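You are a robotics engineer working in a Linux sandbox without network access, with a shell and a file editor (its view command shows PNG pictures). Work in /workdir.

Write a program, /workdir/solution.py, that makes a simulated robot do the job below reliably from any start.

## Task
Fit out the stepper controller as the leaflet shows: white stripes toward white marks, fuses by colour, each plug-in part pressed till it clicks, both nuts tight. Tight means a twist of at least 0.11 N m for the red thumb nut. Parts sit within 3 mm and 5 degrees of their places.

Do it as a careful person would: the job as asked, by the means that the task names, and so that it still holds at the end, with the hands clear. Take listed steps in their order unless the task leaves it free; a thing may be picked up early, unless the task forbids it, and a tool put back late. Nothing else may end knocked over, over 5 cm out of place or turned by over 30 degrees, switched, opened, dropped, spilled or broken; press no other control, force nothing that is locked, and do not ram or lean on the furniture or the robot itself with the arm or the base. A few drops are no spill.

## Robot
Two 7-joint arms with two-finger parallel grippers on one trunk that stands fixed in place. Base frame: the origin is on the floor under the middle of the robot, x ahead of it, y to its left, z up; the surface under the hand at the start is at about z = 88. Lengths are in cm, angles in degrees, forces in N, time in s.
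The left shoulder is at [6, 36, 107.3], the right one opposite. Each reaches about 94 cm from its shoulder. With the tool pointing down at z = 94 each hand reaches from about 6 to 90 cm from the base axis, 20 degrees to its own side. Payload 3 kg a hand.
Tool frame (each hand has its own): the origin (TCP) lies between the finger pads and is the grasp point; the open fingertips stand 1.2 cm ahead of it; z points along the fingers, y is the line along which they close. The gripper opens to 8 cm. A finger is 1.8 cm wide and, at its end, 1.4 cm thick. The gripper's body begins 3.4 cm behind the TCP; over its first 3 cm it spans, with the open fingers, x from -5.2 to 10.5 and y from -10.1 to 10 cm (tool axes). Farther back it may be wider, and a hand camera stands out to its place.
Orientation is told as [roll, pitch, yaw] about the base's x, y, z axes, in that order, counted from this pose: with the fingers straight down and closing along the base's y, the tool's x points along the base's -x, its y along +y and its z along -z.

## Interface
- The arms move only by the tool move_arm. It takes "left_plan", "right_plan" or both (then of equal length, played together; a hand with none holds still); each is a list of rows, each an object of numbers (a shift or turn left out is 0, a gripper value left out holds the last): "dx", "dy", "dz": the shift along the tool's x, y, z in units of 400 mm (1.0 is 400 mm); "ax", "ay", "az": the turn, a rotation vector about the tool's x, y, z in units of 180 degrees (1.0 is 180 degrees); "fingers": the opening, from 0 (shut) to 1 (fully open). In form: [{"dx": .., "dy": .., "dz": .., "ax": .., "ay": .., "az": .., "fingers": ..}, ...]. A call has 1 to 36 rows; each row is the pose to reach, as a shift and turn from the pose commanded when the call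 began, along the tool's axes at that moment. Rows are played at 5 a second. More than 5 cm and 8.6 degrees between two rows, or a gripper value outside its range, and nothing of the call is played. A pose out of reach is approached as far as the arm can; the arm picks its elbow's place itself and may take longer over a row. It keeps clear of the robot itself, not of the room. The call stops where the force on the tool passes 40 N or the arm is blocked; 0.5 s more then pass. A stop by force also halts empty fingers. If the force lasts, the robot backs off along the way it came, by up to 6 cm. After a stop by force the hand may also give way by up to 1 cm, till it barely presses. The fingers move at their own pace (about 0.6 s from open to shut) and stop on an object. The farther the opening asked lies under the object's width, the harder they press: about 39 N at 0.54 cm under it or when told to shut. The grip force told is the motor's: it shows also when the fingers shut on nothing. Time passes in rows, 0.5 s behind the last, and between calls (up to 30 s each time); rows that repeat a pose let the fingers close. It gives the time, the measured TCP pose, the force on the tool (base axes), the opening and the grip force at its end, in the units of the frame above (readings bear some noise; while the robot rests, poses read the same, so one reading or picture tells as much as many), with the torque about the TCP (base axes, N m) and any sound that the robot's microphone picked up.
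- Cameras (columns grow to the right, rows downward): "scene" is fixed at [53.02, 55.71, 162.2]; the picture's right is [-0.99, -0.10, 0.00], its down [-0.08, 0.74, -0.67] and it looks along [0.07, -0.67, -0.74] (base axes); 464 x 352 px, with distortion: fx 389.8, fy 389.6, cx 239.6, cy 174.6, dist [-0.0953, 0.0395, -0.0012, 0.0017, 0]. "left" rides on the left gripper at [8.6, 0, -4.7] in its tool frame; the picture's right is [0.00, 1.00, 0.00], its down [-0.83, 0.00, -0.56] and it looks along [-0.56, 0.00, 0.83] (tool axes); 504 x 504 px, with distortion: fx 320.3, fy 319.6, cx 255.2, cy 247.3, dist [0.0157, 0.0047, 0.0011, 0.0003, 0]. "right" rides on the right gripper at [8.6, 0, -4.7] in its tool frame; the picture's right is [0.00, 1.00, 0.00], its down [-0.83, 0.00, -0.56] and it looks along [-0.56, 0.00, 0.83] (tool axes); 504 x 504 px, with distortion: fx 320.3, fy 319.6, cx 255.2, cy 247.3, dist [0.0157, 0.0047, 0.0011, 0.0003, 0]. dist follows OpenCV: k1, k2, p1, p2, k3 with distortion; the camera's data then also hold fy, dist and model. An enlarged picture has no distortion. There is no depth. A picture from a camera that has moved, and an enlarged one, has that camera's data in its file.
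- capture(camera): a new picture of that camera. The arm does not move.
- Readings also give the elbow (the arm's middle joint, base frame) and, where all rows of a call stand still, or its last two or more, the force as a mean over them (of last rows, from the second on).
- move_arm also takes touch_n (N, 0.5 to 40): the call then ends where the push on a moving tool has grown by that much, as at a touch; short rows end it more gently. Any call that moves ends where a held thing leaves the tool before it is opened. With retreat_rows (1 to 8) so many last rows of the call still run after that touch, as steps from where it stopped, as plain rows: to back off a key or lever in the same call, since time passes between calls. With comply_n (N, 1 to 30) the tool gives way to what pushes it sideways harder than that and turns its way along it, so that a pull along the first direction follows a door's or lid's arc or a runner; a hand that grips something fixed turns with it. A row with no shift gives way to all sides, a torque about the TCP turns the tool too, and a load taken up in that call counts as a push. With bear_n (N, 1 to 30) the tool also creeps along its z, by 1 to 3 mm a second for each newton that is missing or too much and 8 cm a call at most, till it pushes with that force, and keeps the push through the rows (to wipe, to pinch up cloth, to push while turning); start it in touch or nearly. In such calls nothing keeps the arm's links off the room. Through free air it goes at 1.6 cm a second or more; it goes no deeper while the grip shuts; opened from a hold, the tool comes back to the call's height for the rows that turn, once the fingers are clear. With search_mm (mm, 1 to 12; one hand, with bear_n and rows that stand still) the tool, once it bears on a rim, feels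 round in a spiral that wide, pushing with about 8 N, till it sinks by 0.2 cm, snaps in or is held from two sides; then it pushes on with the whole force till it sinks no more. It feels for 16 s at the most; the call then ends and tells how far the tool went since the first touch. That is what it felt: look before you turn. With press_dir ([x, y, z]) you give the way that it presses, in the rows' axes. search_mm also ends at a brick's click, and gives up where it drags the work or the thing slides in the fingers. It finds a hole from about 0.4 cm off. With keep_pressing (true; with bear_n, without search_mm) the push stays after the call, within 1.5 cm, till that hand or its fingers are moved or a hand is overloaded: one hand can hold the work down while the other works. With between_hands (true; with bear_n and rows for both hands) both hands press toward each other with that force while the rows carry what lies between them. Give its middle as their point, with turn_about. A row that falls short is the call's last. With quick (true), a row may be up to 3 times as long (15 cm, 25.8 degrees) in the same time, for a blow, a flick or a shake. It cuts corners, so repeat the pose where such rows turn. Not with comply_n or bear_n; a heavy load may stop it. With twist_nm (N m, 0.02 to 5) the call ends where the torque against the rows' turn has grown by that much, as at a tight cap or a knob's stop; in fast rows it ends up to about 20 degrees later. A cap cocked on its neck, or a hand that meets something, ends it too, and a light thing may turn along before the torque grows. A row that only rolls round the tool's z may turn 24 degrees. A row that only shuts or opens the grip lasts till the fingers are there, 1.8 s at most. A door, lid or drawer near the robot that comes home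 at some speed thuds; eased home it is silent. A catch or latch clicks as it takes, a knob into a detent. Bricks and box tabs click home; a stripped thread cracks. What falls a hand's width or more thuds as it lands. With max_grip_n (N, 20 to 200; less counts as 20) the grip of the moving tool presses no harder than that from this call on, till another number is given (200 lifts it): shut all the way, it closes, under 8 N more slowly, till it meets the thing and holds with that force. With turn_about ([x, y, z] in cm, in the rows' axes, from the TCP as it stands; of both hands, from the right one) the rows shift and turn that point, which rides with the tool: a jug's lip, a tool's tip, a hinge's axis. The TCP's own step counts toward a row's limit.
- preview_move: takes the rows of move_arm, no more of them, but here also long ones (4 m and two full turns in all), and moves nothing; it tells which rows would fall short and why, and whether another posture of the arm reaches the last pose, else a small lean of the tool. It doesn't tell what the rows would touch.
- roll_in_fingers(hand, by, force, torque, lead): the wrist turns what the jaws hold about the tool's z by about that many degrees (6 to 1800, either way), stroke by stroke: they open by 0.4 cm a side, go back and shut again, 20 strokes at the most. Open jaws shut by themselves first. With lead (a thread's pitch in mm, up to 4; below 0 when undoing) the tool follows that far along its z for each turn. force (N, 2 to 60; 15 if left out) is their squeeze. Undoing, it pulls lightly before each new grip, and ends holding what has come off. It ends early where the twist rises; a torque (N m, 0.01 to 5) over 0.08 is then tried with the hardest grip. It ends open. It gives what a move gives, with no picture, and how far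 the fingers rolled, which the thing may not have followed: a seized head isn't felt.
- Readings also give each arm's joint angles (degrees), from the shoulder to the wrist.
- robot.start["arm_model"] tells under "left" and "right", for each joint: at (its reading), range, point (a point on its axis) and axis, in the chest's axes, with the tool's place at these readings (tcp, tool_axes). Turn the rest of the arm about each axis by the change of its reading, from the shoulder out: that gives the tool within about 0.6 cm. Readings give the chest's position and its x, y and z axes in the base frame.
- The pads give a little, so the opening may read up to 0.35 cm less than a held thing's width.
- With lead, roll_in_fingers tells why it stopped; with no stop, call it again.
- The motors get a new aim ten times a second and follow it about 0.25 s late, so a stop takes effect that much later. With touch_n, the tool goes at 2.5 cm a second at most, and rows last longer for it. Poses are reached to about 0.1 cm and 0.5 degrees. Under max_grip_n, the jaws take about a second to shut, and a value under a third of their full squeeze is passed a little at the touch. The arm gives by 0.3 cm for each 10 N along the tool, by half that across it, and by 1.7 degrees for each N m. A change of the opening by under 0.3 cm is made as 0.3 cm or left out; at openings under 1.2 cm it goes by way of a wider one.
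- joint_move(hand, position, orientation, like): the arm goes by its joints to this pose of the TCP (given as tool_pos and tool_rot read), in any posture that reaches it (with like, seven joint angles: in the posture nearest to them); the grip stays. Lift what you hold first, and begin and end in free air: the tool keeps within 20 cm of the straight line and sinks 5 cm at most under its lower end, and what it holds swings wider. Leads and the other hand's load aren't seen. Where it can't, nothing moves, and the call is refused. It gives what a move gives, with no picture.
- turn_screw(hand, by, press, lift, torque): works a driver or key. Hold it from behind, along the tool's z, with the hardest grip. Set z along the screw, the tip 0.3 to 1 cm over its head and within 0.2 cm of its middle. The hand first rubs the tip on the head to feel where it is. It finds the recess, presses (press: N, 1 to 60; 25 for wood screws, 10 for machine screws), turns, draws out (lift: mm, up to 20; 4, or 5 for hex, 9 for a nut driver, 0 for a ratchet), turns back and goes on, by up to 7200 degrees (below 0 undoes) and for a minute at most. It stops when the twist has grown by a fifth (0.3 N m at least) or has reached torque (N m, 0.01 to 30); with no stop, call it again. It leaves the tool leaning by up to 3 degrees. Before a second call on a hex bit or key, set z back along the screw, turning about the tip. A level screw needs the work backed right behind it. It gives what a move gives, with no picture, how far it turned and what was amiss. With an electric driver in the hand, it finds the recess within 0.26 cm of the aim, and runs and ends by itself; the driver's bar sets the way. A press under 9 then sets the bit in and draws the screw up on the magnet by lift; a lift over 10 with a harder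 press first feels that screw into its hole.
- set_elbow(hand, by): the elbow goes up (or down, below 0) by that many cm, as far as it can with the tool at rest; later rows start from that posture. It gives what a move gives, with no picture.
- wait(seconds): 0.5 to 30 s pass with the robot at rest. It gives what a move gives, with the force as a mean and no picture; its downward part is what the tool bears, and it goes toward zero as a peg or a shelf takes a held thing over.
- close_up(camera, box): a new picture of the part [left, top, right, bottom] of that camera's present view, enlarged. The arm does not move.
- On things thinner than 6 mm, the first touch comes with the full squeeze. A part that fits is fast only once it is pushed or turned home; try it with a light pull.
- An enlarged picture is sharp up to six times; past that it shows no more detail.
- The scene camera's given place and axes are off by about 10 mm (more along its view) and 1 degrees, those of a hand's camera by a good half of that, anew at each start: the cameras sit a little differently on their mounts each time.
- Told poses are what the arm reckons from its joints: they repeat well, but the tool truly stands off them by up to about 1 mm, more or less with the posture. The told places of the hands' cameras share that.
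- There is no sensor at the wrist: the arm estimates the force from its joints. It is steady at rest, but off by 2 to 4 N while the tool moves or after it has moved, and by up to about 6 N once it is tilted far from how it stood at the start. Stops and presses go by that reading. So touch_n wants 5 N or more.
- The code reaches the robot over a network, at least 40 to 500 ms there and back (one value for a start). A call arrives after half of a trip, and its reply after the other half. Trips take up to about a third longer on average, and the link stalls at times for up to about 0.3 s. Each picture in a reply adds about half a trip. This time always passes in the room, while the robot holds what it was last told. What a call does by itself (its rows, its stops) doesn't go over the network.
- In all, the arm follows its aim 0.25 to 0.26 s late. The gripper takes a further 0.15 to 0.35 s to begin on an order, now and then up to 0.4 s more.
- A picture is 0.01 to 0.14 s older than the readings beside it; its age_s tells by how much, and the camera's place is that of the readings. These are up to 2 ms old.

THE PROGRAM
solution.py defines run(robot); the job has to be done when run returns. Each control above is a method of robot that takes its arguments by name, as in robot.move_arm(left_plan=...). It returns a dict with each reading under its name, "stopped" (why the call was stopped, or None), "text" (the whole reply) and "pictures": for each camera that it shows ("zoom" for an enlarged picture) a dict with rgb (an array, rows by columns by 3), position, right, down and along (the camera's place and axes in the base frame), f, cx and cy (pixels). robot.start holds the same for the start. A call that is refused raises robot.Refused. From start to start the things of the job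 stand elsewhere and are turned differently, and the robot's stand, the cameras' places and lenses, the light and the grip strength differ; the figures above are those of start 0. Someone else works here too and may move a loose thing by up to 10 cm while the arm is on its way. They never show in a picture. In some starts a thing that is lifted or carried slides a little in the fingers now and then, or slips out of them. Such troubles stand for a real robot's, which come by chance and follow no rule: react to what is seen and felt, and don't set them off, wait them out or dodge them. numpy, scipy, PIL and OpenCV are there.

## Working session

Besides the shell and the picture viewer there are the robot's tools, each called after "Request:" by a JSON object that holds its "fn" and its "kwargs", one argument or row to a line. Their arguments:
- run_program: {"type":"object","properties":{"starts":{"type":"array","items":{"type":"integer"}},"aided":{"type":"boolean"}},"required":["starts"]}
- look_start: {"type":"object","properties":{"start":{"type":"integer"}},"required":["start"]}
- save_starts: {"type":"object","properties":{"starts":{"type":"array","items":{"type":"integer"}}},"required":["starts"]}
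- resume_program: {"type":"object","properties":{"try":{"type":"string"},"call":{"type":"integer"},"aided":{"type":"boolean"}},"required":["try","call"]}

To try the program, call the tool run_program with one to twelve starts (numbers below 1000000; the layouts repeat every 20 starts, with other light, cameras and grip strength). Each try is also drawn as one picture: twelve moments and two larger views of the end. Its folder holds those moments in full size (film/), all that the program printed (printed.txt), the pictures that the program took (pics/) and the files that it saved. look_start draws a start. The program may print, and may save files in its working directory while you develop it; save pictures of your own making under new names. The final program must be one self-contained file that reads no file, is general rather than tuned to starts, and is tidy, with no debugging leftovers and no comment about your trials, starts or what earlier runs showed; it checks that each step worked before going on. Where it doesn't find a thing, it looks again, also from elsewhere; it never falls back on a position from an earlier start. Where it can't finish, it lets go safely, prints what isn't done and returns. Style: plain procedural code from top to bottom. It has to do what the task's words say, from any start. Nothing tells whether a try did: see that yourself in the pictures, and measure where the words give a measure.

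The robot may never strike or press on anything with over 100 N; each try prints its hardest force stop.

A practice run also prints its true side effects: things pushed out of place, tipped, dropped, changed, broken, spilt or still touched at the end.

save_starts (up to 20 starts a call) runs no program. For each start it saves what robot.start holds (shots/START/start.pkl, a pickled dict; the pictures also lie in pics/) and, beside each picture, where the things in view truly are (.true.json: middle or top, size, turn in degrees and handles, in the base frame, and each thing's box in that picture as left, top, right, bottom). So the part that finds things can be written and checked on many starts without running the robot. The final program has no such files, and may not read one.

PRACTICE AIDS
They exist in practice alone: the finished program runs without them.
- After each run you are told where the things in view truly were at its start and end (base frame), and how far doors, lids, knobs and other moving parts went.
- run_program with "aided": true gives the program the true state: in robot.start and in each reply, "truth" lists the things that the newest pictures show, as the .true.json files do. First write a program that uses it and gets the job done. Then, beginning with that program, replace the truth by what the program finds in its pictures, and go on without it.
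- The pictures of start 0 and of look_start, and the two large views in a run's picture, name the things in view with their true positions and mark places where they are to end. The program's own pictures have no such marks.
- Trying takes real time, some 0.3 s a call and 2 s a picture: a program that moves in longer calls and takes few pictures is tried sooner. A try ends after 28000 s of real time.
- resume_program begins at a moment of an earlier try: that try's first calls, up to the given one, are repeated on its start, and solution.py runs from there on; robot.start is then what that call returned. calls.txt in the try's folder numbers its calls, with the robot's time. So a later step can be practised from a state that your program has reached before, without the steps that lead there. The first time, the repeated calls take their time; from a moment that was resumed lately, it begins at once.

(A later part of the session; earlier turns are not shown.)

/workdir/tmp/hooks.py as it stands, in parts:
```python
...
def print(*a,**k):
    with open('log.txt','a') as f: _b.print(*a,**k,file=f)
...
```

```bash
cd /workdir && cat src/g_handling.py src/z_job.py
```

```text
# ---------------------------------------------------------------- taking and carrying

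def second_look(hand, kind, pose):
    """The pose of a standing part as seen from close by, if it is still where it was."""
    middle = carry(tray_of(hand) @ pose, np.add(centre_of(kind), [PARTS[kind].hold[0] / 2, 0, 0]))
    score, seen = match(look(hand, middle, span_of(kind)), hand, kind, place_of(kind, pose))
    seen = nearest_like(kind, seen, pose)
    if score < 0.2 or apart(seen, pose) > 0.6 or turn_between(seen, pose) > 16:
        raise Failed(f"the {kind} is not where it was seen")
    return seen


def take(kind, plan):
    """Grips a part."""
    hand, hold, pose = plan.hand, plan.hold, plan.start
    park(other(hand))
    travel(hand, raised(tray_of(hand) @ pose @ hold.tool, 4.5), hold.width + hold.spare)
    if tilt_of(pose) < 8 and abs(pose[2, 3] - place_of(kind, pose)[2] - PARTS[kind].stand) < 0.2:
        pose = second_look(hand, kind, pose)
    state["missed"].append(pose @ hold.tool)
    tool = tray_of(hand) @ pose @ hold.tool
    if move(hand, [raised(tool, 2.5)]):
        move(hand, [raised(tool, 0 if tilt_of(pose) < 20 else -0.1)], touch_n=8)
    if height_over(hand, tool) > 0.35:
        raise Failed(f"the fingers met something on their way down to the {kind}")
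    least = hold.width - 0.32 if hold.grade == SEATING else min(hold.width / 2.5, 0.3)
    if not least < grip(hand, 0) < hold.width + 0.3:
        let_go(hand, hold.width + hold.spare - opening(hand))
        raise Failed(f"the {kind} was not between the fingers as it should be")
    state[hand]["held"], state["missed"] = inv(aim(hand)) @ tray_of(hand) @ pose, []


def lift_over(points, things):
    """How far the points have to be raised to pass over the things that they are near."""
    lift = TRAY_Z + 3.4 - points[:, 2].min()
    for pose, solids in things:
        local = carry(inv(pose), points)
        needs = np.array([solid.top + 0.7 for solid in solids])[:, None] - local[:, 2]
        local, needs = local[needs.max(0) > lift], needs[:, needs.max(0) > lift]
        lift = needs[outside(local, solids)[0] < 1.0].max(initial=lift)
    return lift


def arch(hand, kind, stops):
    """Poses that lead the held part by these stops, no higher than the things on its way make needful."""
    points = np.vstack([hand_points(opening(hand)), carry(state[hand]["held"], SKINS[kind])])
    things = [(state["drift"], controller())] + [item for item in loose_things(state["loose"]) if tilt_of(item[0]) < 20]
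    tray, route = tray_of(hand), [aim(hand)]
    for stop in stops:
        route += between(hand, route[-1], stop, 1.6)
    route = [drawn_in(hand, raised(step, tray[2, 3] + 4 - step[2, 3])) for step in route]
    heights = maximum_filter([step[2, 3] + lift_over(carry(inv(tray) @ step, points), things) for step in route], 3)
    heights[[0, -1]] = np.maximum(heights[[0, -1]], [aim(hand)[2, 3], stops[-1][2, 3]])
    count = np.arange(len(route))
    heights = (heights - 1.8 * abs(count - count[:, None])).max(1)
    return [raised(step, height - step[2, 3]) for step, height in zip(route, heights)]


def bring(hand, kind, pose):
    """Carries the held part to a pose by the lowest way: straight, or along a lane that passes the studs."""
    goal, tray = pose @ inv(state[hand]["held"]), tray_of(hand)
    if max(lean_of(aim(hand)), lean_of(goal)) > STEEP:
        return travel(hand, goal, pace=2.5)
    local = inv(tray) @ goal
    ends = np.clip([(inv(tray) @ aim(hand))[0, 3], local[0, 3]], -12.5, 12.5)
    ways = [[]] + [[tray @ flat(x - local[0, 3], y - local[1, 3]) @ local for x in ends] for y in LANES]
    route = min((arch(hand, kind, [*way, goal]) for way in ways),
                key=lambda route: sum((step[2, 3] - tray[2, 3] - TRAY_Z) ** 4 for step in route))
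    if not move(hand, [*route, goal], pace=2.5):
        raise Failed(f"the {hand} hand did not get the {kind} to where it was sent")


def see_held(view, hand, kind):
    """Finds how the part sits between the fingers now: as it was taken, or slid up or down."""
    view, solids, tool = screened(view), SHAPES[kind], view["tool"]
    expected = tool @ state[hand]["held"]
    level = flat(*tool[:3, 3], yaw_of(tool))
    firm = climb([view], solids, expected, np.array([0, 0.07, 0, 0, 0, 0]), level)
    firm = fit(view, solids, firm, [0.025, 0.1, 0.015, 0.1, 0.1, 0.4], level, expected)
    slid = climb([view], solids, firm, np.array([0, 0.02, 0.25, 0, 0, 0]), level)
    slid = fit(view, solids, slid, [0.025, 0.1, 0.3, 0.1, 0.1, 0.4], level, expected)
    has_slid = merit(view, solids, slid) > 1.2 * merit(view, solids, firm) + 0.05
    state[hand]["held"] = inv(tool) @ (slid if has_slid else firm)


def see_board(view, hand, kind, seat):
    """Finds the board's pose near a seat: it is not fixed to the tray."""
    board, parts = board_of(hand), solids_after(state["done"])
    solids = BOARD + [solid for solid in parts if solid.colour in ("green", "white", "orange", *FUSES)]
    held = (view["tool"] @ state[hand]["held"], SHAPES[kind])
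    view = screened(view, held, (board, parts))
    pose = slide([view], solids, [board], 0.8, 0.08)[0][1]
    pose = climb([view], solids, pose, np.array([0.05, 0.05, 0.03, 0.1, 0.1, 0.8]), board @ seat)
    view = screened(view, held, (pose, parts))
    pose = fit(view, solids, pose, [0.3, 0.3, 0.05, 0.1, 0.1, 1], board @ seat, board)
    if merit(view, solids, pose) < 0.1:
        return board
    state["drift"] = flat(*(inv(tray_of(hand)) @ pose)[:2, 3], 0, yaw_of(pose) - yaw_of(tray_of(hand)))
    return pose


def line_up(hand, kind, seat):
    """Brings the held part over its seat, looks at both, and gives the tool's pose for the seated part."""
    height = 5.2 if kind in ON_STUDS else 3.0
    bring(hand, kind, raised(board_of(hand) @ seat, height - seat[2, 3]))
    view = look(hand, carry(board_of(hand) @ seat, [0, 0, height - 1.2 - seat[2, 3]]), 9 if kind == "bridge" else 5.5)
    see_held(view, hand, kind)
    return see_board(view, hand, kind, seat) @ seat @ inv(state[hand]["held"])


def bear(hand, force, path, slant=0.0, **options):
    """Pushes down with this force for a row at each shift (x, y) of the path.

    A slant toward the shoulder makes up for the way the arm gives.
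    """
    toward = SHOULDERS[hand][:2] - aim(hand)[:2, 3]
    way = np.r_[slant * toward / norm(toward), -1]
    move(hand, [flat(*shift) @ aim(hand) for shift in path], bear_n=force,
         press_dir=(aim(hand)[:3, :3].T @ way / norm(way)).tolist(), **options)
    if not holding(hand):
        raise Failed("the part left the fingers")


def height_over(hand, goal):
    return measured(hand)[2, 3] - goal[2, 3]


def back_off(hand):
    """Lifts the tool in one long row, since after a push its commanded pose lies below the true one."""
    move(hand, [raised(aim(hand), 3.5)])
    state[hand]["aim"] = measured(hand)


def let_go(hand, extra=0.6):
    state[hand]["held"] = None
    grip(hand, opening(hand) + extra)
    back_off(hand)


def settle(hand, goal, least):
    """Lowers the held part till it rests, and feels for its hole if it rests this high or more over the goal."""
    move(hand, [raised(goal, least / 2)], touch_n=7)
    bear(hand, 5, STILL * int(np.clip(6 + 6 * height_over(hand, goal), 8, 36)))
    if height_over(hand, goal) > least:
        bear(hand, 10, STILL * 3, search_mm=3)
    return height_over(hand, goal) < least


def set_down(hand, kind, place):
    """Puts the held part down at a pose in the tray's frame."""
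    pose = tray_of(hand) @ place
    bring(hand, kind, raised(pose, 1.5))
    see_held(look(hand, carry(raised(pose, 1.5), centre_of(kind)), span_of(kind)), hand, kind)
    goal = pose @ inv(state[hand]["held"])
    move(hand, [raised(goal, 1.2)])
    settle(hand, goal, 0.35)
    let_go(hand, 0.8)
    inspect(kind, place_of(kind, place))


# ---------------------------------------------------------------- fitting

def lower(hand, goal, height):
    """Brings the held part straight down to this height over its seat, or till it touches."""
    if not move(hand, [raised(goal, min(height + 1.0, height_over(hand, goal)))], pace=2.5):
        raise Failed("the part did not get to its place")
    move(hand, [raised(goal, height)], touch_n=7)


def press_home(hand, kind, goal):
    """Leads a plug into its socket and presses it. Tells whether it clicked."""
    lower(hand, goal, PARTS[kind].entry + 0.2)
    for force, slant in ((6, 0), (18, 0.13), (30, 0.13)):
        bear(hand, force, STILL * 7, slant)
        if heard("snap") or height_over(hand, goal) > PARTS[kind].entry + 0.5:
            return heard("snap")
    if height_over(hand, goal) > 0.3:
        bear(hand, 30, STILL * 3, search_mm=2.5)
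        if not heard("snap"):
            bear(hand, 30, STILL * 7, 0.13)
    if not heard("snap") and height_over(hand, goal) < 0.6:
        move(hand, [raised(aim(hand), -0.9)], pace=0.1)
    return heard("snap")


def thread_on(hand, kind, goal):
    """Lowers a part over the studs. Tells whether it came to rest on its seat, or a nut on its thread."""
    lower(hand, goal, PARTS[kind].entry + 0.3)
    if not settle(hand, goal, NUT_TRAVEL + 0.35 if kind == "nut" else 0.3):
        return False
    if kind == "bridge":
        bear(hand, 6, [(0.1 * np.cos(angle), 0.1 * np.sin(angle)) for angle in np.arange(0, 13, 0.6)] + STILL * 3)
    return True


def tighten(hand, goal):
    """Turns the nut that rests on a stud down its thread. Tells whether it came tight at the thread's end."""
    nut = goal @ state[hand]["held"]
    level = flat(*nut[:3, 3], yaw_of(goal)) @ flat(z=PARTS["nut"].hold[2] + TIP) @ DOWN
    rise, rolled = height_over(hand, goal), 0
    let_go(hand, 0.8)
    move(hand, [raised(level, rise + 1.5), raised(level, rise)], pace=1.0)
    for _ in range(7):
        reply = call("roll_in_fingers", hand=hand, by=1800, force=15, torque=NUT_TWIST, lead=10 * NUT_PITCH)
        state[hand]["aim"] = measured(hand)
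        rolled += reply["fingers rolled"]
        if "twist" in reply["text"] and rolled / 360 * NUT_PITCH > NUT_TRAVEL:
            return True
    return False


def install(hand, kind, seat):
    """Puts the held part in its seat, with a new look before each try, and lets go of it there."""
    for _ in range(2):
        goal = line_up(hand, kind, seat)
        if (thread_on if kind in ON_STUDS else press_home)(hand, kind, goal):
            tight = kind != "nut" or tighten(hand, goal)
            let_go(hand)
            return tight
        back_off(hand)
    raise Failed(f"the {kind} did not go home")


def pick(kind, seat, last):
    """Takes a part of this kind off the list of the loose ones and gives its pose, after a search if need be."""
    if missing(kind):
        search(kind, last)
    choices = [k for k, (name, _) in enumerate(state["loose"]) if name == kind]
    nearest = min(choices, key=lambda k: apart(state["loose"][k][1], seat) - 10 * state["loose"][k][1][2, 3])
    return state["loose"].pop(nearest)[1]


def fit_part(kind, seat):
    """Fetches one part and fits it. A part that is lost on the way is looked for, and stood up if need be."""
    last, troubles, state["empty"], state["missed"] = seat[:2, 3], [], [], []
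    for _ in range(14):
        plan = choose(kind, pick(kind, seat, last), state["drift"] @ seat)
        try:
            take(kind, plan)
            if plan.seats:
                return install(plan.hand, kind, inv(state["drift"]) @ plan.end)
            last = plan.end[:2, 3]
            set_down(plan.hand, kind, plan.end)
        except Failed as trouble:
            print("Trying again:", trouble)
            troubles.append(str(trouble))
            if holding(plan.hand):
                set_down(plan.hand, kind, plan.start)
            state[plan.hand]["held"] = None
            last = (inv(tray_of(plan.hand)) @ aim(plan.hand) @ inv(plan.hold.tool))[:2, 3]
            if troubles.count(str(trouble)) > 3:
                break
    raise Failed(f"the {kind} could not be fitted")


# ---------------------------------------------------------------- the job

def begin(robot):
    state.clear()
    state.update(robot=robot, reply=robot.start, drift=np.eye(4), done=0, loose=[], stands=[], empty=[], missed=[])
    for hand in SIDE:
        state[hand] = {"aim": reading(hand), "offset": np.eye(4), "lens": told_mount(hand), "mount": np.eye(4),
                       "gains": np.ones(3), "held": None}


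def prepare():
    state["right"]["tray"] = find_board()
    calibrate("right")
    state["left"]["tray"] = tray_of("right")
    calibrate("left")
    survey()
    state["stands"] = [(kind, pose) for kind, pose in state["loose"] if PARTS[kind].stand and tilt_of(pose) < 20]


def work():
    for kind, seat in STEPS[state["done"]:]:
        if not fit_part(kind, flat(*seat)):
            raise Failed("the nut did not come tight")
        state["done"] += 1


def run(robot):
    begin(robot)
    try:
        prepare()
        work()
    except Failed as trouble:
        print("Stopped:", trouble)
        print("Not done:", ", ".join(kind for kind, _ in STEPS[state["done"]:]))
    for hand in SIDE:
        if holding(hand):
            move(hand, [raised(aim(hand), -15)], touch_n=7)
            let_go(hand)
        park(hand)
```

```bash
cd /workdir && sed -n 165,205p runs/030_start100/log.txt | cut -c1-260; ls runs/030_start100; cat runs/030_start100/printed.txt | tail -40 | cut -c1-250
```

```text
  plan right hold (0.00,0.00,3.00|0.0,0.0,180.0) g 2 w1.40 from (22.57,4.78,-3.75|0.0,0.0,-0.0) L0 to (7.94,0.34,0.00|0.0,0.0,0.1) L0
[v073] m pillar 0.82 (22.65,4.87,-3.76|0.0,0.0,-0.0)
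[v074] held 0.60 (-0.05,-0.03,-0.03|0.1,0.0,0.0)  board 0.60 (-0.02,0.01,0.01|-0.2,0.0,0.1) j3 21.4
    c293 move r bear_n=5 [8.01 0.31 3.05] h=0.01 F [-4.2, 0.4, 6.2] Tz 0.04 w 1.32 | 
== pillar [-8.   0.3] call 295 t=1643
  plan left hold (0.00,0.00,3.00|0.0,0.0,0.0) g 2 w1.40 from (-22.63,4.86,-3.75|0.0,0.0,-0.0) L0 to (-8.02,0.29,0.00|0.0,0.0,0.1) L0
[v075] m pillar 0.77 (-22.63,4.90,-3.75|0.0,0.0,-0.0)
[v076] held 0.76 (-0.05,0.02,-0.01|0.0,0.0,-0.0)  board 0.34 (-0.03,0.01,0.08|0.0,-0.0,0.1) j3 27.7
    c307 move l bear_n=5 [-7.93  0.28  3.08] h=-0.01 F [-2.0, 1.6, 6.1] Tz 0.04 w 1.32 | 
== bridge [0.  0.3] call 309 t=1683
  plan right hold (3.40,0.00,1.75|0.0,0.0,180.0) g 2 w3.00 from (0.01,11.03,-2.95|0.0,0.0,-0.1) L0 to (-0.03,0.31,3.00|0.0,0.0,0.1) L0
[v077] m bridge 0.68 (0.08,11.14,-2.95|0.0,0.0,0.1)
[v078] held 0.49 (0.02,-0.05,-0.06|0.0,0.2,0.5) SLID board 0.31 (-0.04,0.03,0.02|-0.2,0.1,0.0) j3 21.8
    c321 move r bear_n=5 [3.34 0.34 4.94] h=0.12 F [-2.2, -1.5, 5.5] Tz 0.0 w 2.9 | 
    c322 move r bear_n=6 [3.34 0.36 4.94] h=0.12 F [-2.1, -1.9, 4.8] Tz -0.12 w 2.9 | 
== nut [-8.   0.3] call 324 t=1744
  plan right hold (0.00,0.00,1.60|0.0,0.0,180.0) g 2 w1.60 from (22.56,-0.27,-3.75|0.0,0.0,-0.0) L0 to (-8.04,0.32,3.30|0.0,0.0,0.0) L0
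[v079] m nut 0.94 (22.61,-0.19,-3.75|0.0,0.0,-0.0)
[v080] held 0.72 (-0.00,-0.04,0.00|0.0,-0.0,0.0)  board 0.41 (-0.04,0.12,0.00|-0.1,0.0,0.1) j3 20.4
    c335 move r bear_n=5 [-8.05  0.38  5.35] h=0.45 F [-3.4, -0.6, 5.7] Tz 0.13 w 1.5 | 
    c339 roll r by=1800 force=15 torque=0.16 lead=0.8 [-7.94  0.39  5.06] h=0.16 F [-0.9, 0.5, -1.9] Tz -0.14 w 2.55 |  fingers rolled: 1060.0 strokes: 7
    c340 roll r by=1800 force=15 torque=0.16 lead=0.8 [-8.03  0.27  4.93] h=0.03 F [-0.6, -0.3, -0.4] Tz -0.02 w 2.55 | the twist at the wrist rose to the torque asked for fingers rolled: 583.0 strokes: 6 stopped: the twist at the wrist rose to the torque aske
    c341 roll r by=1800 force=15 torque=0.16 lead=0.8 [-8.13  0.21  4.9 ] h=-0.00 F [-0.9, 0.7, 0.2] Tz -0.08 w 2.45 | the twist at the wrist rose to the torque asked for fingers rolled: 49.0 strokes: 2 stopped: the twist at the wrist rose to the torque asked 
    c342 roll r by=1800 force=15 torque=0.16 lead=0.8 [-7.89  0.37  4.72] h=-0.18 F [-0.2, 0.5, -0.1] Tz 0.08 w 2.45 |  fingers rolled: 901.0 strokes: 8
    c343 roll r by=1800 force=15 torque=0.16 lead=0.8 [-8.    0.43  4.66] h=-0.24 F [-2.6, 1.0, -0.3] Tz 0.11 w 2.45 |  fingers rolled: 900.0 strokes: 6
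    c344 roll r by=1800 force=15 torque=0.16 lead=0.8 [-8.12  0.38  4.71] h=-0.19 F [-0.1, -1.0, -0.5] Tz -0.02 w 2.45 | the twist at the wrist rose to the torque asked for fingers rolled: 637.0 strokes: 6 stopped: the twist at the wrist rose to the torque ask
== nut [8.  0.3] call 346 t=2482
  plan right hold (0.00,0.00,1.60|0.0,0.0,180.0) g 2 w1.60 from (27.15,-0.27,-3.76|0.0,0.0,-0.0) L0 to (7.96,0.43,3.30|0.0,0.0,0.1) L0
[v081] m nut 0.95 (27.22,-0.20,-3.75|0.0,0.0,-0.0)
[v082] held 0.71 (0.01,-0.04,0.02|0.0,-0.0,-0.0)  board 0.53 (-0.11,-0.00,0.03|-0.3,0.1,-0.0) j3 16.8
    c357 move r bear_n=5 [7.89 0.26 5.35] h=0.46 F [-3.5, 0.5, 3.5] Tz -0.03 w 1.5 | 
    c361 roll r by=1800 force=15 torque=0.16 lead=0.8 [8.02 0.22 5.28] h=0.39 F [-2.1, 0.4, 1.2] Tz -0.04 w 2.52 |  fingers rolled: 1060.0 strokes: 7
    c362 roll r by=1800 force=15 torque=0.16 lead=0.8 [7.94 0.18 5.09] h=0.20 F [0.7, -1.3, -0.1] Tz -0.1 w 2.55 |  fingers rolled: 900.0 strokes: 6
    c363 roll r by=1800 force=15 torque=0.16 lead=0.8 [7.93 0.13 5.07] h=0.18 F [-2.0, 0.7, 0.2] Tz -0.04 w 2.45 | the twist at the wrist rose to the torque asked for fingers rolled: 242.0 strokes: 4 stopped: the twist at the wrist rose to the torque asked for
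c103.pkl
c117.pkl
c131.pkl
c170.pkl
c183.pkl
c196.pkl
c210.pkl
c225.pkl
c240.pkl
c254.pkl
c268.pkl
c282.pkl
c295.pkl
c309.pkl
c324.pkl
c346.pkl
c48.pkl
c62.pkl
c76.pkl
c89.pkl
calls.txt
film
film.png
log.txt
pics
printed.txt
solution.py
v001.pkl
v001.png
v002.pkl
v002.png
v003.pkl
v003.png
v004.pkl
v004.png
v005.pkl
v005.png
v006.pkl
v006.png
v007.pkl
v007.png
v008.pkl
v008.png
v009.pkl
v009.png
v010.pkl
v010.png
v011.pkl
v011.png
v012.pkl
v012.png
v013.pkl
v013.png
v014.pkl
v014.png
v015.pkl
v015.png
v016.pkl
v016.png
v017.pkl
v017.png
v018.pkl
v018.png
v019.pkl
v019.png
v020.pkl
v020.png
v021.pkl
v021.png
v022.pkl
v022.png
v023.pkl
v023.png
v024.pkl
v024.png
v025.pkl
v025.png
v026.pkl
v026.png
v027.pkl
v027.png
v028.pkl
v028.png
v029.pkl
v029.png
v030.pkl
v030.png
v031.pkl
v031.png
v032.pkl
v032.png
v033.pkl
v033.png
v034.pkl
v034.png
v035.pkl
v035.png
v036.pkl
v036.png
v037.pkl
v037.png
v038.pkl
v038.png
v039.pkl
v039.png
v040.pkl
v040.png
v041.pkl
v041.png
v042.pkl
v042.png
v043.pkl
v043.png
v044.pkl
v044.png
v045.pkl
v045.png
v046.pkl
v046.png
v047.pkl
v047.png
v048.pkl
v048.png
v049.pkl
v049.png
v050.pkl
v050.png
v051.pkl
v051.png
v052.pkl
v052.png
v053.pkl
v053.png
v054.pkl
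v054.png
v055.pkl
v055.png
v056.pkl
v056.png
v057.pkl
v057.png
v058.pkl
v058.png
v059.pkl
v059.png
v060.pkl
v060.png
v061.pkl
v061.png
v062.pkl
v062.png
v063.pkl
v063.png
v064.pkl
v064.png
v065.pkl
v065.png
v066.pkl
v066.png
v067.pkl
v067.png
v068.pkl
v068.png
v069.pkl
v069.png
v070.pkl
v070.png
v071.pkl
v071.png
v072.pkl
v072.png
v073.pkl
v073.png
v074.pkl
v074.png
v075.pkl
v075.png
v076.pkl
v076.png
v077.pkl
v077.png
v078.pkl
v078.png
v079.pkl
v079.png
v080.pkl
v080.png
v081.pkl
v081.png
v082.pkl
v082.png
```

```bash
cd /workdir && ls runs/030_start100 | grep -v '^v[0-9]' ; ls runs/030_start100/film; tail -32 runs/030_start100/calls.txt | cut -c1-300; cat tmp/hooks.py
```

```text
c103.pkl
c117.pkl
c131.pkl
c170.pkl
c183.pkl
c196.pkl
c210.pkl
c225.pkl
c240.pkl
c254.pkl
c268.pkl
c282.pkl
c295.pkl
c309.pkl
c324.pkl
c346.pkl
c48.pkl
c62.pkl
c76.pkl
c89.pkl
calls.txt
film
film.png
log.txt
pics
printed.txt
solution.py
00_0s.png
01_44s.png
02_107s.png
03_158s.png
04_225s.png
05_313s.png
06_520s.png
07_729s.png
08_900s.png
09_1065s.png
10_1340s.png
11_1535s.png
335 995.3 s move_arm
336 997.6 s move_arm
337 999.2 s move_arm
338 1001.4 s move_arm
339 1064.6 s roll_in_fingers
340 1121.8 s roll_in_fingers
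341 1137.2 s roll_in_fingers
342 1201.5 s roll_in_fingers
343 1269.7 s roll_in_fingers
344 1332.6 s roll_in_fingers
345 1334.5 s move_arm
346 1336.1 s move_arm
347 1339.9 s move_arm
348 1340.2 s close_up
349 1342.8 s move_arm
350 1345.2 s move_arm
351 1347.6 s move_arm
352 1352.7 s move_arm
353 1353.0 s close_up
354 1355.7 s move_arm
355 1357.3 s move_arm
356 1359.2 s move_arm
357 1361.6 s move_arm
358 1364.0 s move_arm
359 1365.7 s move_arm
360 1367.9 s move_arm
361 1431.1 s roll_in_fingers
362 1492.2 s roll_in_fingers
363 1527.6 s roll_in_fingers
364 1529.6 s move_arm
365 1531.2 s move_arm
366 1535.2 s move_arm


import pickle as _pk, time as _tm, os as _os
np.set_printoptions(precision=2,suppress=True,linewidth=200)
import builtins as _b
def print(*a,**k):
    with open('log.txt','a') as f: _b.print(*a,**k,file=f)
_T0=_tm.time(); _N=[0]; _C=[0]
def _wrap(name,post=None,pre=None):
    f=globals()[name]
    def g(*a,**k):
        if pre: pre(*a,**k)
        r=f(*a,**k)
        if post: post(r,*a,**k)
        return r
    globals()[name]=g
def _st(): return {k:x for k,x in state.items() if k not in('robot','reply')}
_CAP=13000
class _Over(BaseException): pass
_run=run
def run(robot):
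    try: _run(robot)
    except _Over: print('Not done: TIME CAP')
def _look_post(v,hand,*a,**k):
    if _tm.time()-_T0>_CAP: raise _Over()
    _N[0]+=1; _C[0]+=1; v['id']=_N[0]
    cv2.imwrite(f'v{_N[0]:03d}.png',v['rgb'][:,:,::-1].clip(0,255).astype(np.uint8))
    _pk.dump(dict(view={k:v[k] for k in('told','camera','f','centre','size','tool')},hand=hand,width=opening(hand),state=_st()),open(f'v{_N[0]:03d}.pkl','wb'))
    print(f'[v{_N[0]:03d}]',end=' ')
_wrap('look',_look_post)
_G=[]
def _lu(r,*a): _G[:]=[r]
_wrap('line_up',_lu)
def _call_post(r,control,**k):
    _C[0]+=1
    h=k.get('hand') or ('left' if 'left_plan' in k else 'right')
    extra=[l[:150] for l in r['text'].split('\n') if not l.startswith(('left','right','chest','clock','stops so far','stopped in'))]
    if control!='move_arm' or (_os.path.exists('/workdir/tmp/VERBOSE') and _C[0]<75 and _G) or extra or r['stopped'] or state.get('verbose') or 'bear_n' in k:
        p=carry(inv(tray_of(h)),measured(h)[:3,3]) if 'tray' in state[h] else r[h+'_tool_pos']
        print('   ',f'c{_C[0]}',control[:4],h[0],' '.join(f'{a}={b}' for a,b in k.items() if 'plan' not in a and a not in('hand','press_dir')),p,(f'h={height_over(h,_G[0]):.2f}' if _G else ''),'F',r[h+'_contact_force'],'Tz',r[h+'_ft_torque'][2],'w',r[h+'_gripper_width'],'|',str(r['stopped'] or '').split(';')[0][:130],*extra)
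_wrap('call',_call_post)
def _u(p): u=unfold(p); return f'({u[0]:.2f},{u[1]:.2f},{u[2]:.2f}|{u[3]:.1f},{u[4]:.1f},{u[5]:.1f})'+(f't{tilt_of(p):.0f}' if tilt_of(p)>15 else '')
_wrap('match',lambda r,v,h,kind,seed:print(f'm {kind} {r[0]:.2f}',_u(r[1])) if r[0]>.15 else None)
_wrap('calibrate',lambda r,h:print('  CAL',h,_u(state[h]['mount']),_u(tray_of(h)),f't={_tm.time()-_T0:.0f}'))
_wrap('choose',lambda r,kind,*a:print('  plan',r.hand,'hold',_u(r.hold.tool@DOWN),'g',r.hold.grade,f'w{r.hold.width:.2f}','from',_u(r.start),f'L{lean_of(r.start@r.hold.tool):.0f}','to',_u(r.end),f'L{lean_of(r.end@r.hold.tool):.0f}'))
_H={}
def _held_post(r,v,h,kind):
    t=v['tool']; lv=flat(*t[:3,3],yaw_of(t)); e=t@_H['h']; p=t@state[h]['held']; d=unfold(inv(lv)@p@inv(e)@lv)
    print('held',f'{merit(screened(v),SHAPES[kind],p):.2f}',_u(nudge(d)),'SLID' if abs(d[2])>.06 or abs(d[4])>1 else '',end=' ')
_wrap('see_held',_held_post,lambda v,h,kind:_H.update(h=state[h]['held']))
def _board_post(r,v,h,kind,seat):
    m=merit(screened(v,(v['tool']@state[h]['held'],SHAPES[kind]),(r,solids_after(state["done"]))),BOARD,r)
    print(f'board {m:.2f}',_u(inv(tray_of(h))@r),'j3',state['reply'][h+'_joint angles'][2])
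_wrap('see_board',_board_post)
def _mf_post(r,vs,h,kind,place):
    c=carry(r[1],centre_of(kind))
    print(f'INSPECT {kind} {r[0]:.2f} at',place,'c',c,_u(r[1]),f't={_tm.time()-_T0:.0f}')
_wrap('match_freely',_mf_post)
def _fp(kind,seat):
    print(f'== {kind} {seat[:2,3]} call {_C[0]} t={_tm.time()-_T0:.0f}'); _pk.dump(_st(),open(f'c{_C[0]}.pkl','wb'))
_wrap('fit_part',None,_fp)

_mv=move
def move(hand,*a,**k):
    r=_mv(hand,*a,**k)
    if not r and not state['reply']['stopped'] and 'bear_n' not in k:
        print('SHORT',hand,unfold(inv(a[0][-1])@measured(hand)),state['reply'][hand+'_joint angles'])
    if 'left the tool' in str(state['reply']['stopped']):
        print('SLIP'); look(hand,carry(aim(hand)@MOUNT,[0,0,20]),30); robot_=state['robot']; robot_.capture(camera='scene'); _C[0]+=1
    return r

if _os.path.exists('/workdir/tmp/NOROLL'):
    def tighten(hand,goal): return True
```

View /workdir/runs/030_start100/film.png

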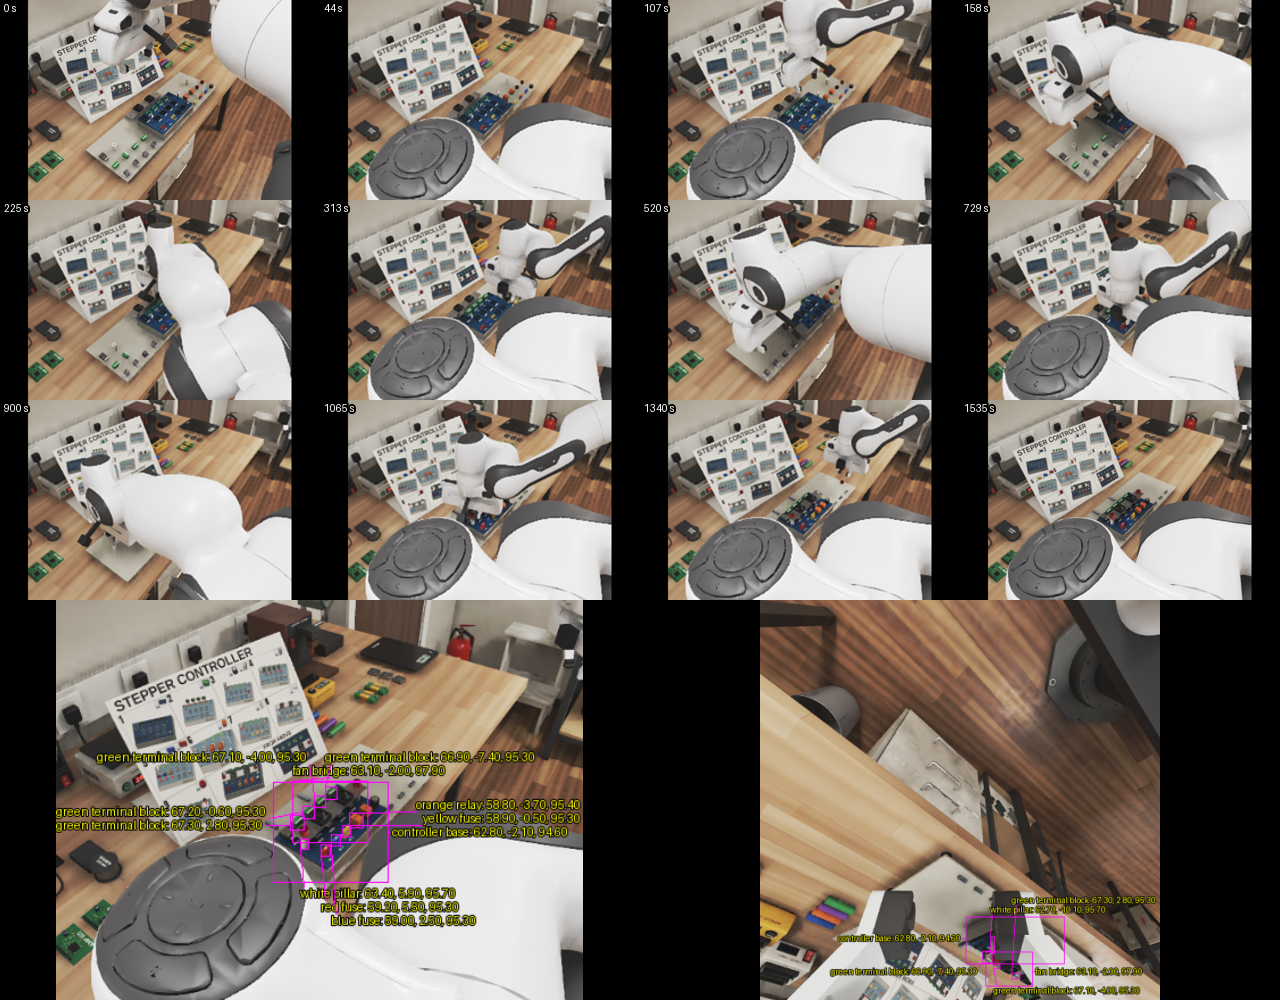

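```bash
cd /workdir && sed -n 180,200p runs/030_start100/log.txt | cut -c1-700; echo; grep -c crack runs/0*/log.txt | grep -v ':0'; echo; for d in runs/030_* runs/02[4-8]_*; do n=$(grep -c ' roll ' $d/log.txt 2>/dev/null); [ "$n" -gt 0 ] && echo -n "$d " && python3 - $d <<'E'
import re,sys
t=open(sys.argv[1]+'/log.txt').read()
out=[]
for blk in t.split('== ')[1:]:
    if blk.startswith('bridge'):
        out.append('B h='+','.join(re.findall(r'bear_n=[56] .*? h=(\S+)',blk))+(' SLID' if 'SLID' in blk else ''))
    if blk.startswith('nut'):
        r=re.findall(r'roll r.*?h=(\S+).*?\| (the twist)?.*?rolled: (\S+)',blk)+re.findall(r'roll l.*?h=(\S+).*?\| (the twist)?.*?rolled: (\S+)',blk)
        out.append('N0='+','.join(re.findall(r'bear_n=5 .*? h=(\S+)',blk))+' '+'+'.join(x[2][:-2]+('T' if x[1] else '') for x in r)+f'={sum(float(x[2]) for x in r):.0f} h={r[-1][0] if r else None}')
print(' | '.join(out))
E
done
```

```text
== nut [-8.   0.3] call 324 t=1744
  plan right hold (0.00,0.00,1.60|0.0,0.0,180.0) g 2 w1.60 from (22.56,-0.27,-3.75|0.0,0.0,-0.0) L0 to (-8.04,0.32,3.30|0.0,0.0,0.0) L0
[v079] m nut 0.94 (22.61,-0.19,-3.75|0.0,0.0,-0.0)
[v080] held 0.72 (-0.00,-0.04,0.00|0.0,-0.0,0.0)  board 0.41 (-0.04,0.12,0.00|-0.1,0.0,0.1) j3 20.4
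    c335 move r bear_n=5 [-8.05  0.38  5.35] h=0.45 F [-3.4, -0.6, 5.7] Tz 0.13 w 1.5 | 
    c339 roll r by=1800 force=15 torque=0.16 lead=0.8 [-7.94  0.39  5.06] h=0.16 F [-0.9, 0.5, -1.9] Tz -0.14 w 2.55 |  fingers rolled: 1060.0 strokes: 7
    c340 roll r by=1800 force=15 torque=0.16 lead=0.8 [-8.03  0.27  4.93] h=0.03 F [-0.6, -0.3, -0.4] Tz -0.02 w 2.55 | the twist at the wrist rose to the torque asked for fingers rolled: 583.0 strokes: 6 stopped: the twist at the wrist rose to the torque asked for
    c341 roll r by=1800 force=15 torque=0.16 lead=0.8 [-8.13  0.21  4.9 ] h=-0.00 F [-0.9, 0.7, 0.2] Tz -0.08 w 2.45 | the twist at the wrist rose to the torque asked for fingers rolled: 49.0 strokes: 2 stopped: the twist at the wrist rose to the torque asked for
    c342 roll r by=1800 force=15 torque=0.16 lead=0.8 [-7.89  0.37  4.72] h=-0.18 F [-0.2, 0.5, -0.1] Tz 0.08 w 2.45 |  fingers rolled: 901.0 strokes: 8
    c343 roll r by=1800 force=15 torque=0.16 lead=0.8 [-8.    0.43  4.66] h=-0.24 F [-2.6, 1.0, -0.3] Tz 0.11 w 2.45 |  fingers rolled: 900.0 strokes: 6
    c344 roll r by=1800 force=15 torque=0.16 lead=0.8 [-8.12  0.38  4.71] h=-0.19 F [-0.1, -1.0, -0.5] Tz -0.02 w 2.45 | the twist at the wrist rose to the torque asked for fingers rolled: 637.0 strokes: 6 stopped: the twist at the wrist rose to the torque asked for
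== nut [8.  0.3] call 346 t=2482
  plan right hold (0.00,0.00,1.60|0.0,0.0,180.0) g 2 w1.60 from (27.15,-0.27,-3.76|0.0,0.0,-0.0) L0 to (7.96,0.43,3.30|0.0,0.0,0.1) L0
[v081] m nut 0.95 (27.22,-0.20,-3.75|0.0,0.0,-0.0)
[v082] held 0.71 (0.01,-0.04,0.02|0.0,-0.0,-0.0)  board 0.53 (-0.11,-0.00,0.03|-0.3,0.1,-0.0) j3 16.8
    c357 move r bear_n=5 [7.89 0.26 5.35] h=0.46 F [-3.5, 0.5, 3.5] Tz -0.03 w 1.5 | 
    c361 roll r by=1800 force=15 torque=0.16 lead=0.8 [8.02 0.22 5.28] h=0.39 F [-2.1, 0.4, 1.2] Tz -0.04 w 2.52 |  fingers rolled: 1060.0 strokes: 7
    c362 roll r by=1800 force=15 torque=0.16 lead=0.8 [7.94 0.18 5.09] h=0.20 F [0.7, -1.3, -0.1] Tz -0.1 w 2.55 |  fingers rolled: 900.0 strokes: 6
    c363 roll r by=1800 force=15 torque=0.16 lead=0.8 [7.93 0.13 5.07] h=0.18 F [-2.0, 0.7, 0.2] Tz -0.04 w 2.45 | the twist at the wrist rose to the torque asked for fingers rolled: 242.0 strokes: 4 stopped: the twist at the wrist rose to the torque asked for


runs/030_start100 B h=0.12,0.12 SLID | N0=0.45 1060+583T+49T+901+900+637T=4130 h=-0.19 | N0=0.46 1060+900+242T=2202 h=0.18
runs/030_start101 B h=-0.01,-0.01 | N0=0.45 1060+900+242T=2202 h=0.08 | N0=0.45 1070+900+224T=2194 h=-0.18
runs/030_start102 B h=0.02,0.02 SLID | N0=0.49 1060+900+248T=2208 h=0.28 | N0=0.47 1070+900+223T=2193 h=0.18
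runs/030_start126 B h=-0.04,-0.05 | N0=0.47 1070+900+222T=2192 h=-0.15 | N0=0.45 1080+900+222T=2202 h=-0.13
runs/030_start92 B h=0.03,0.03 | N0=0.47 1060+900+289T=2249 h=-0.06 | N0=0.49 1070+900+232T=2202 h=-0.05
runs/030_start93 B h=0.03,0.01 | N0=0.40 1010+900+274T=2184 h=-0.11 | N0=0.48 1060+890+248T=2198 h=0.24
runs/030_start94 B h=0.07,0.03 | N0=0.46 1020+900+275T=2195 h=-0.08 | N0=0.48 1060+900+241T=2201 h=0.05
runs/030_start95 B h=0.00,0.00 | N0=0.49 1050+900+249T=2199 h=0.04 | N0=0.44 1070+890+248T=2208 h=0.23
runs/030_start96 B h=-0.03,-0.04 | N0=0.42 1050+900+294T=2244 h=-0.07 | N0=0.45 1060+900+223T=2183 h=-0.14
runs/030_start97 B h=0.17,0.04 | N0=0.46 1060+900+223T=2183 h=0.35 | N0=0.49 1070+900+223T=2193 h=0.05
runs/030_start98 B h=-0.03,-0.04 | N0=0.46 1060+900+248T=2208 h=0.36 | N0=0.48 1070+900+222T=2192 h=0.33
runs/030_start99 B h=-0.03,-0.04 SLID | N0=0.52 1050+880+275T=2205 h=0.04 | N0=0.54 1060+900+224T=2184 h=-0.10
runs/026_start78 B h=0.03,0.02 | N0=0.43 1060+890+249T=2199 h=-0.02 | N0=0.47 1060+900+224T=2184 h=-0.04
runs/026_start79 B h=-0.03,-0.04 | N0=0.47 1020+900+275T=2195 h=0.18 | N0=0.44 1070+890+216T=2176 h=-0.13
runs/026_start80 B h=0.21,0.21 | N0=0.47 1060+900+239T=2199 h=0.00 | N0=0.46 1060+900+248T=2208 h=-0.01
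runs/026_start81 B h=-0.01,-0.01 | N0=0.48 1060+900+216T=2176 h=0.05 | N0=0.41 1070+900+223T=2193 h=-0.02
runs/026_start82 B h=0.00,-0.01 | N0=0.43 1060+900+223T=2183 h=0.08 | N0=0.46 1070+900+223T=2193 h=0.06
runs/026_start83 B h=0.06,0.00 | N0=0.44 1060+900+238T=2198 h=-0.13 | N0=0.46 1060+900+223T=2183 h=-0.09
runs/026_start84 B h=-0.01,-0.02 | N0=0.51 1060+900+223T=2183 h=-0.02 | N0=0.46 1070+900+223T=2193 h=0.11
runs/026_start85 B h=0.01,0.00 | N0=0.53 1060+900+223T=2183 h=-0.02 | N0=0.43 1070+900+223T=2193 h=-0.14
runs/026_start87 B h=0.01,-0.02 | N0=0.47 1060+900+222T=2182 h=-0.07 | N0=0.53 1070+900+216T=2186 h=0.05
```

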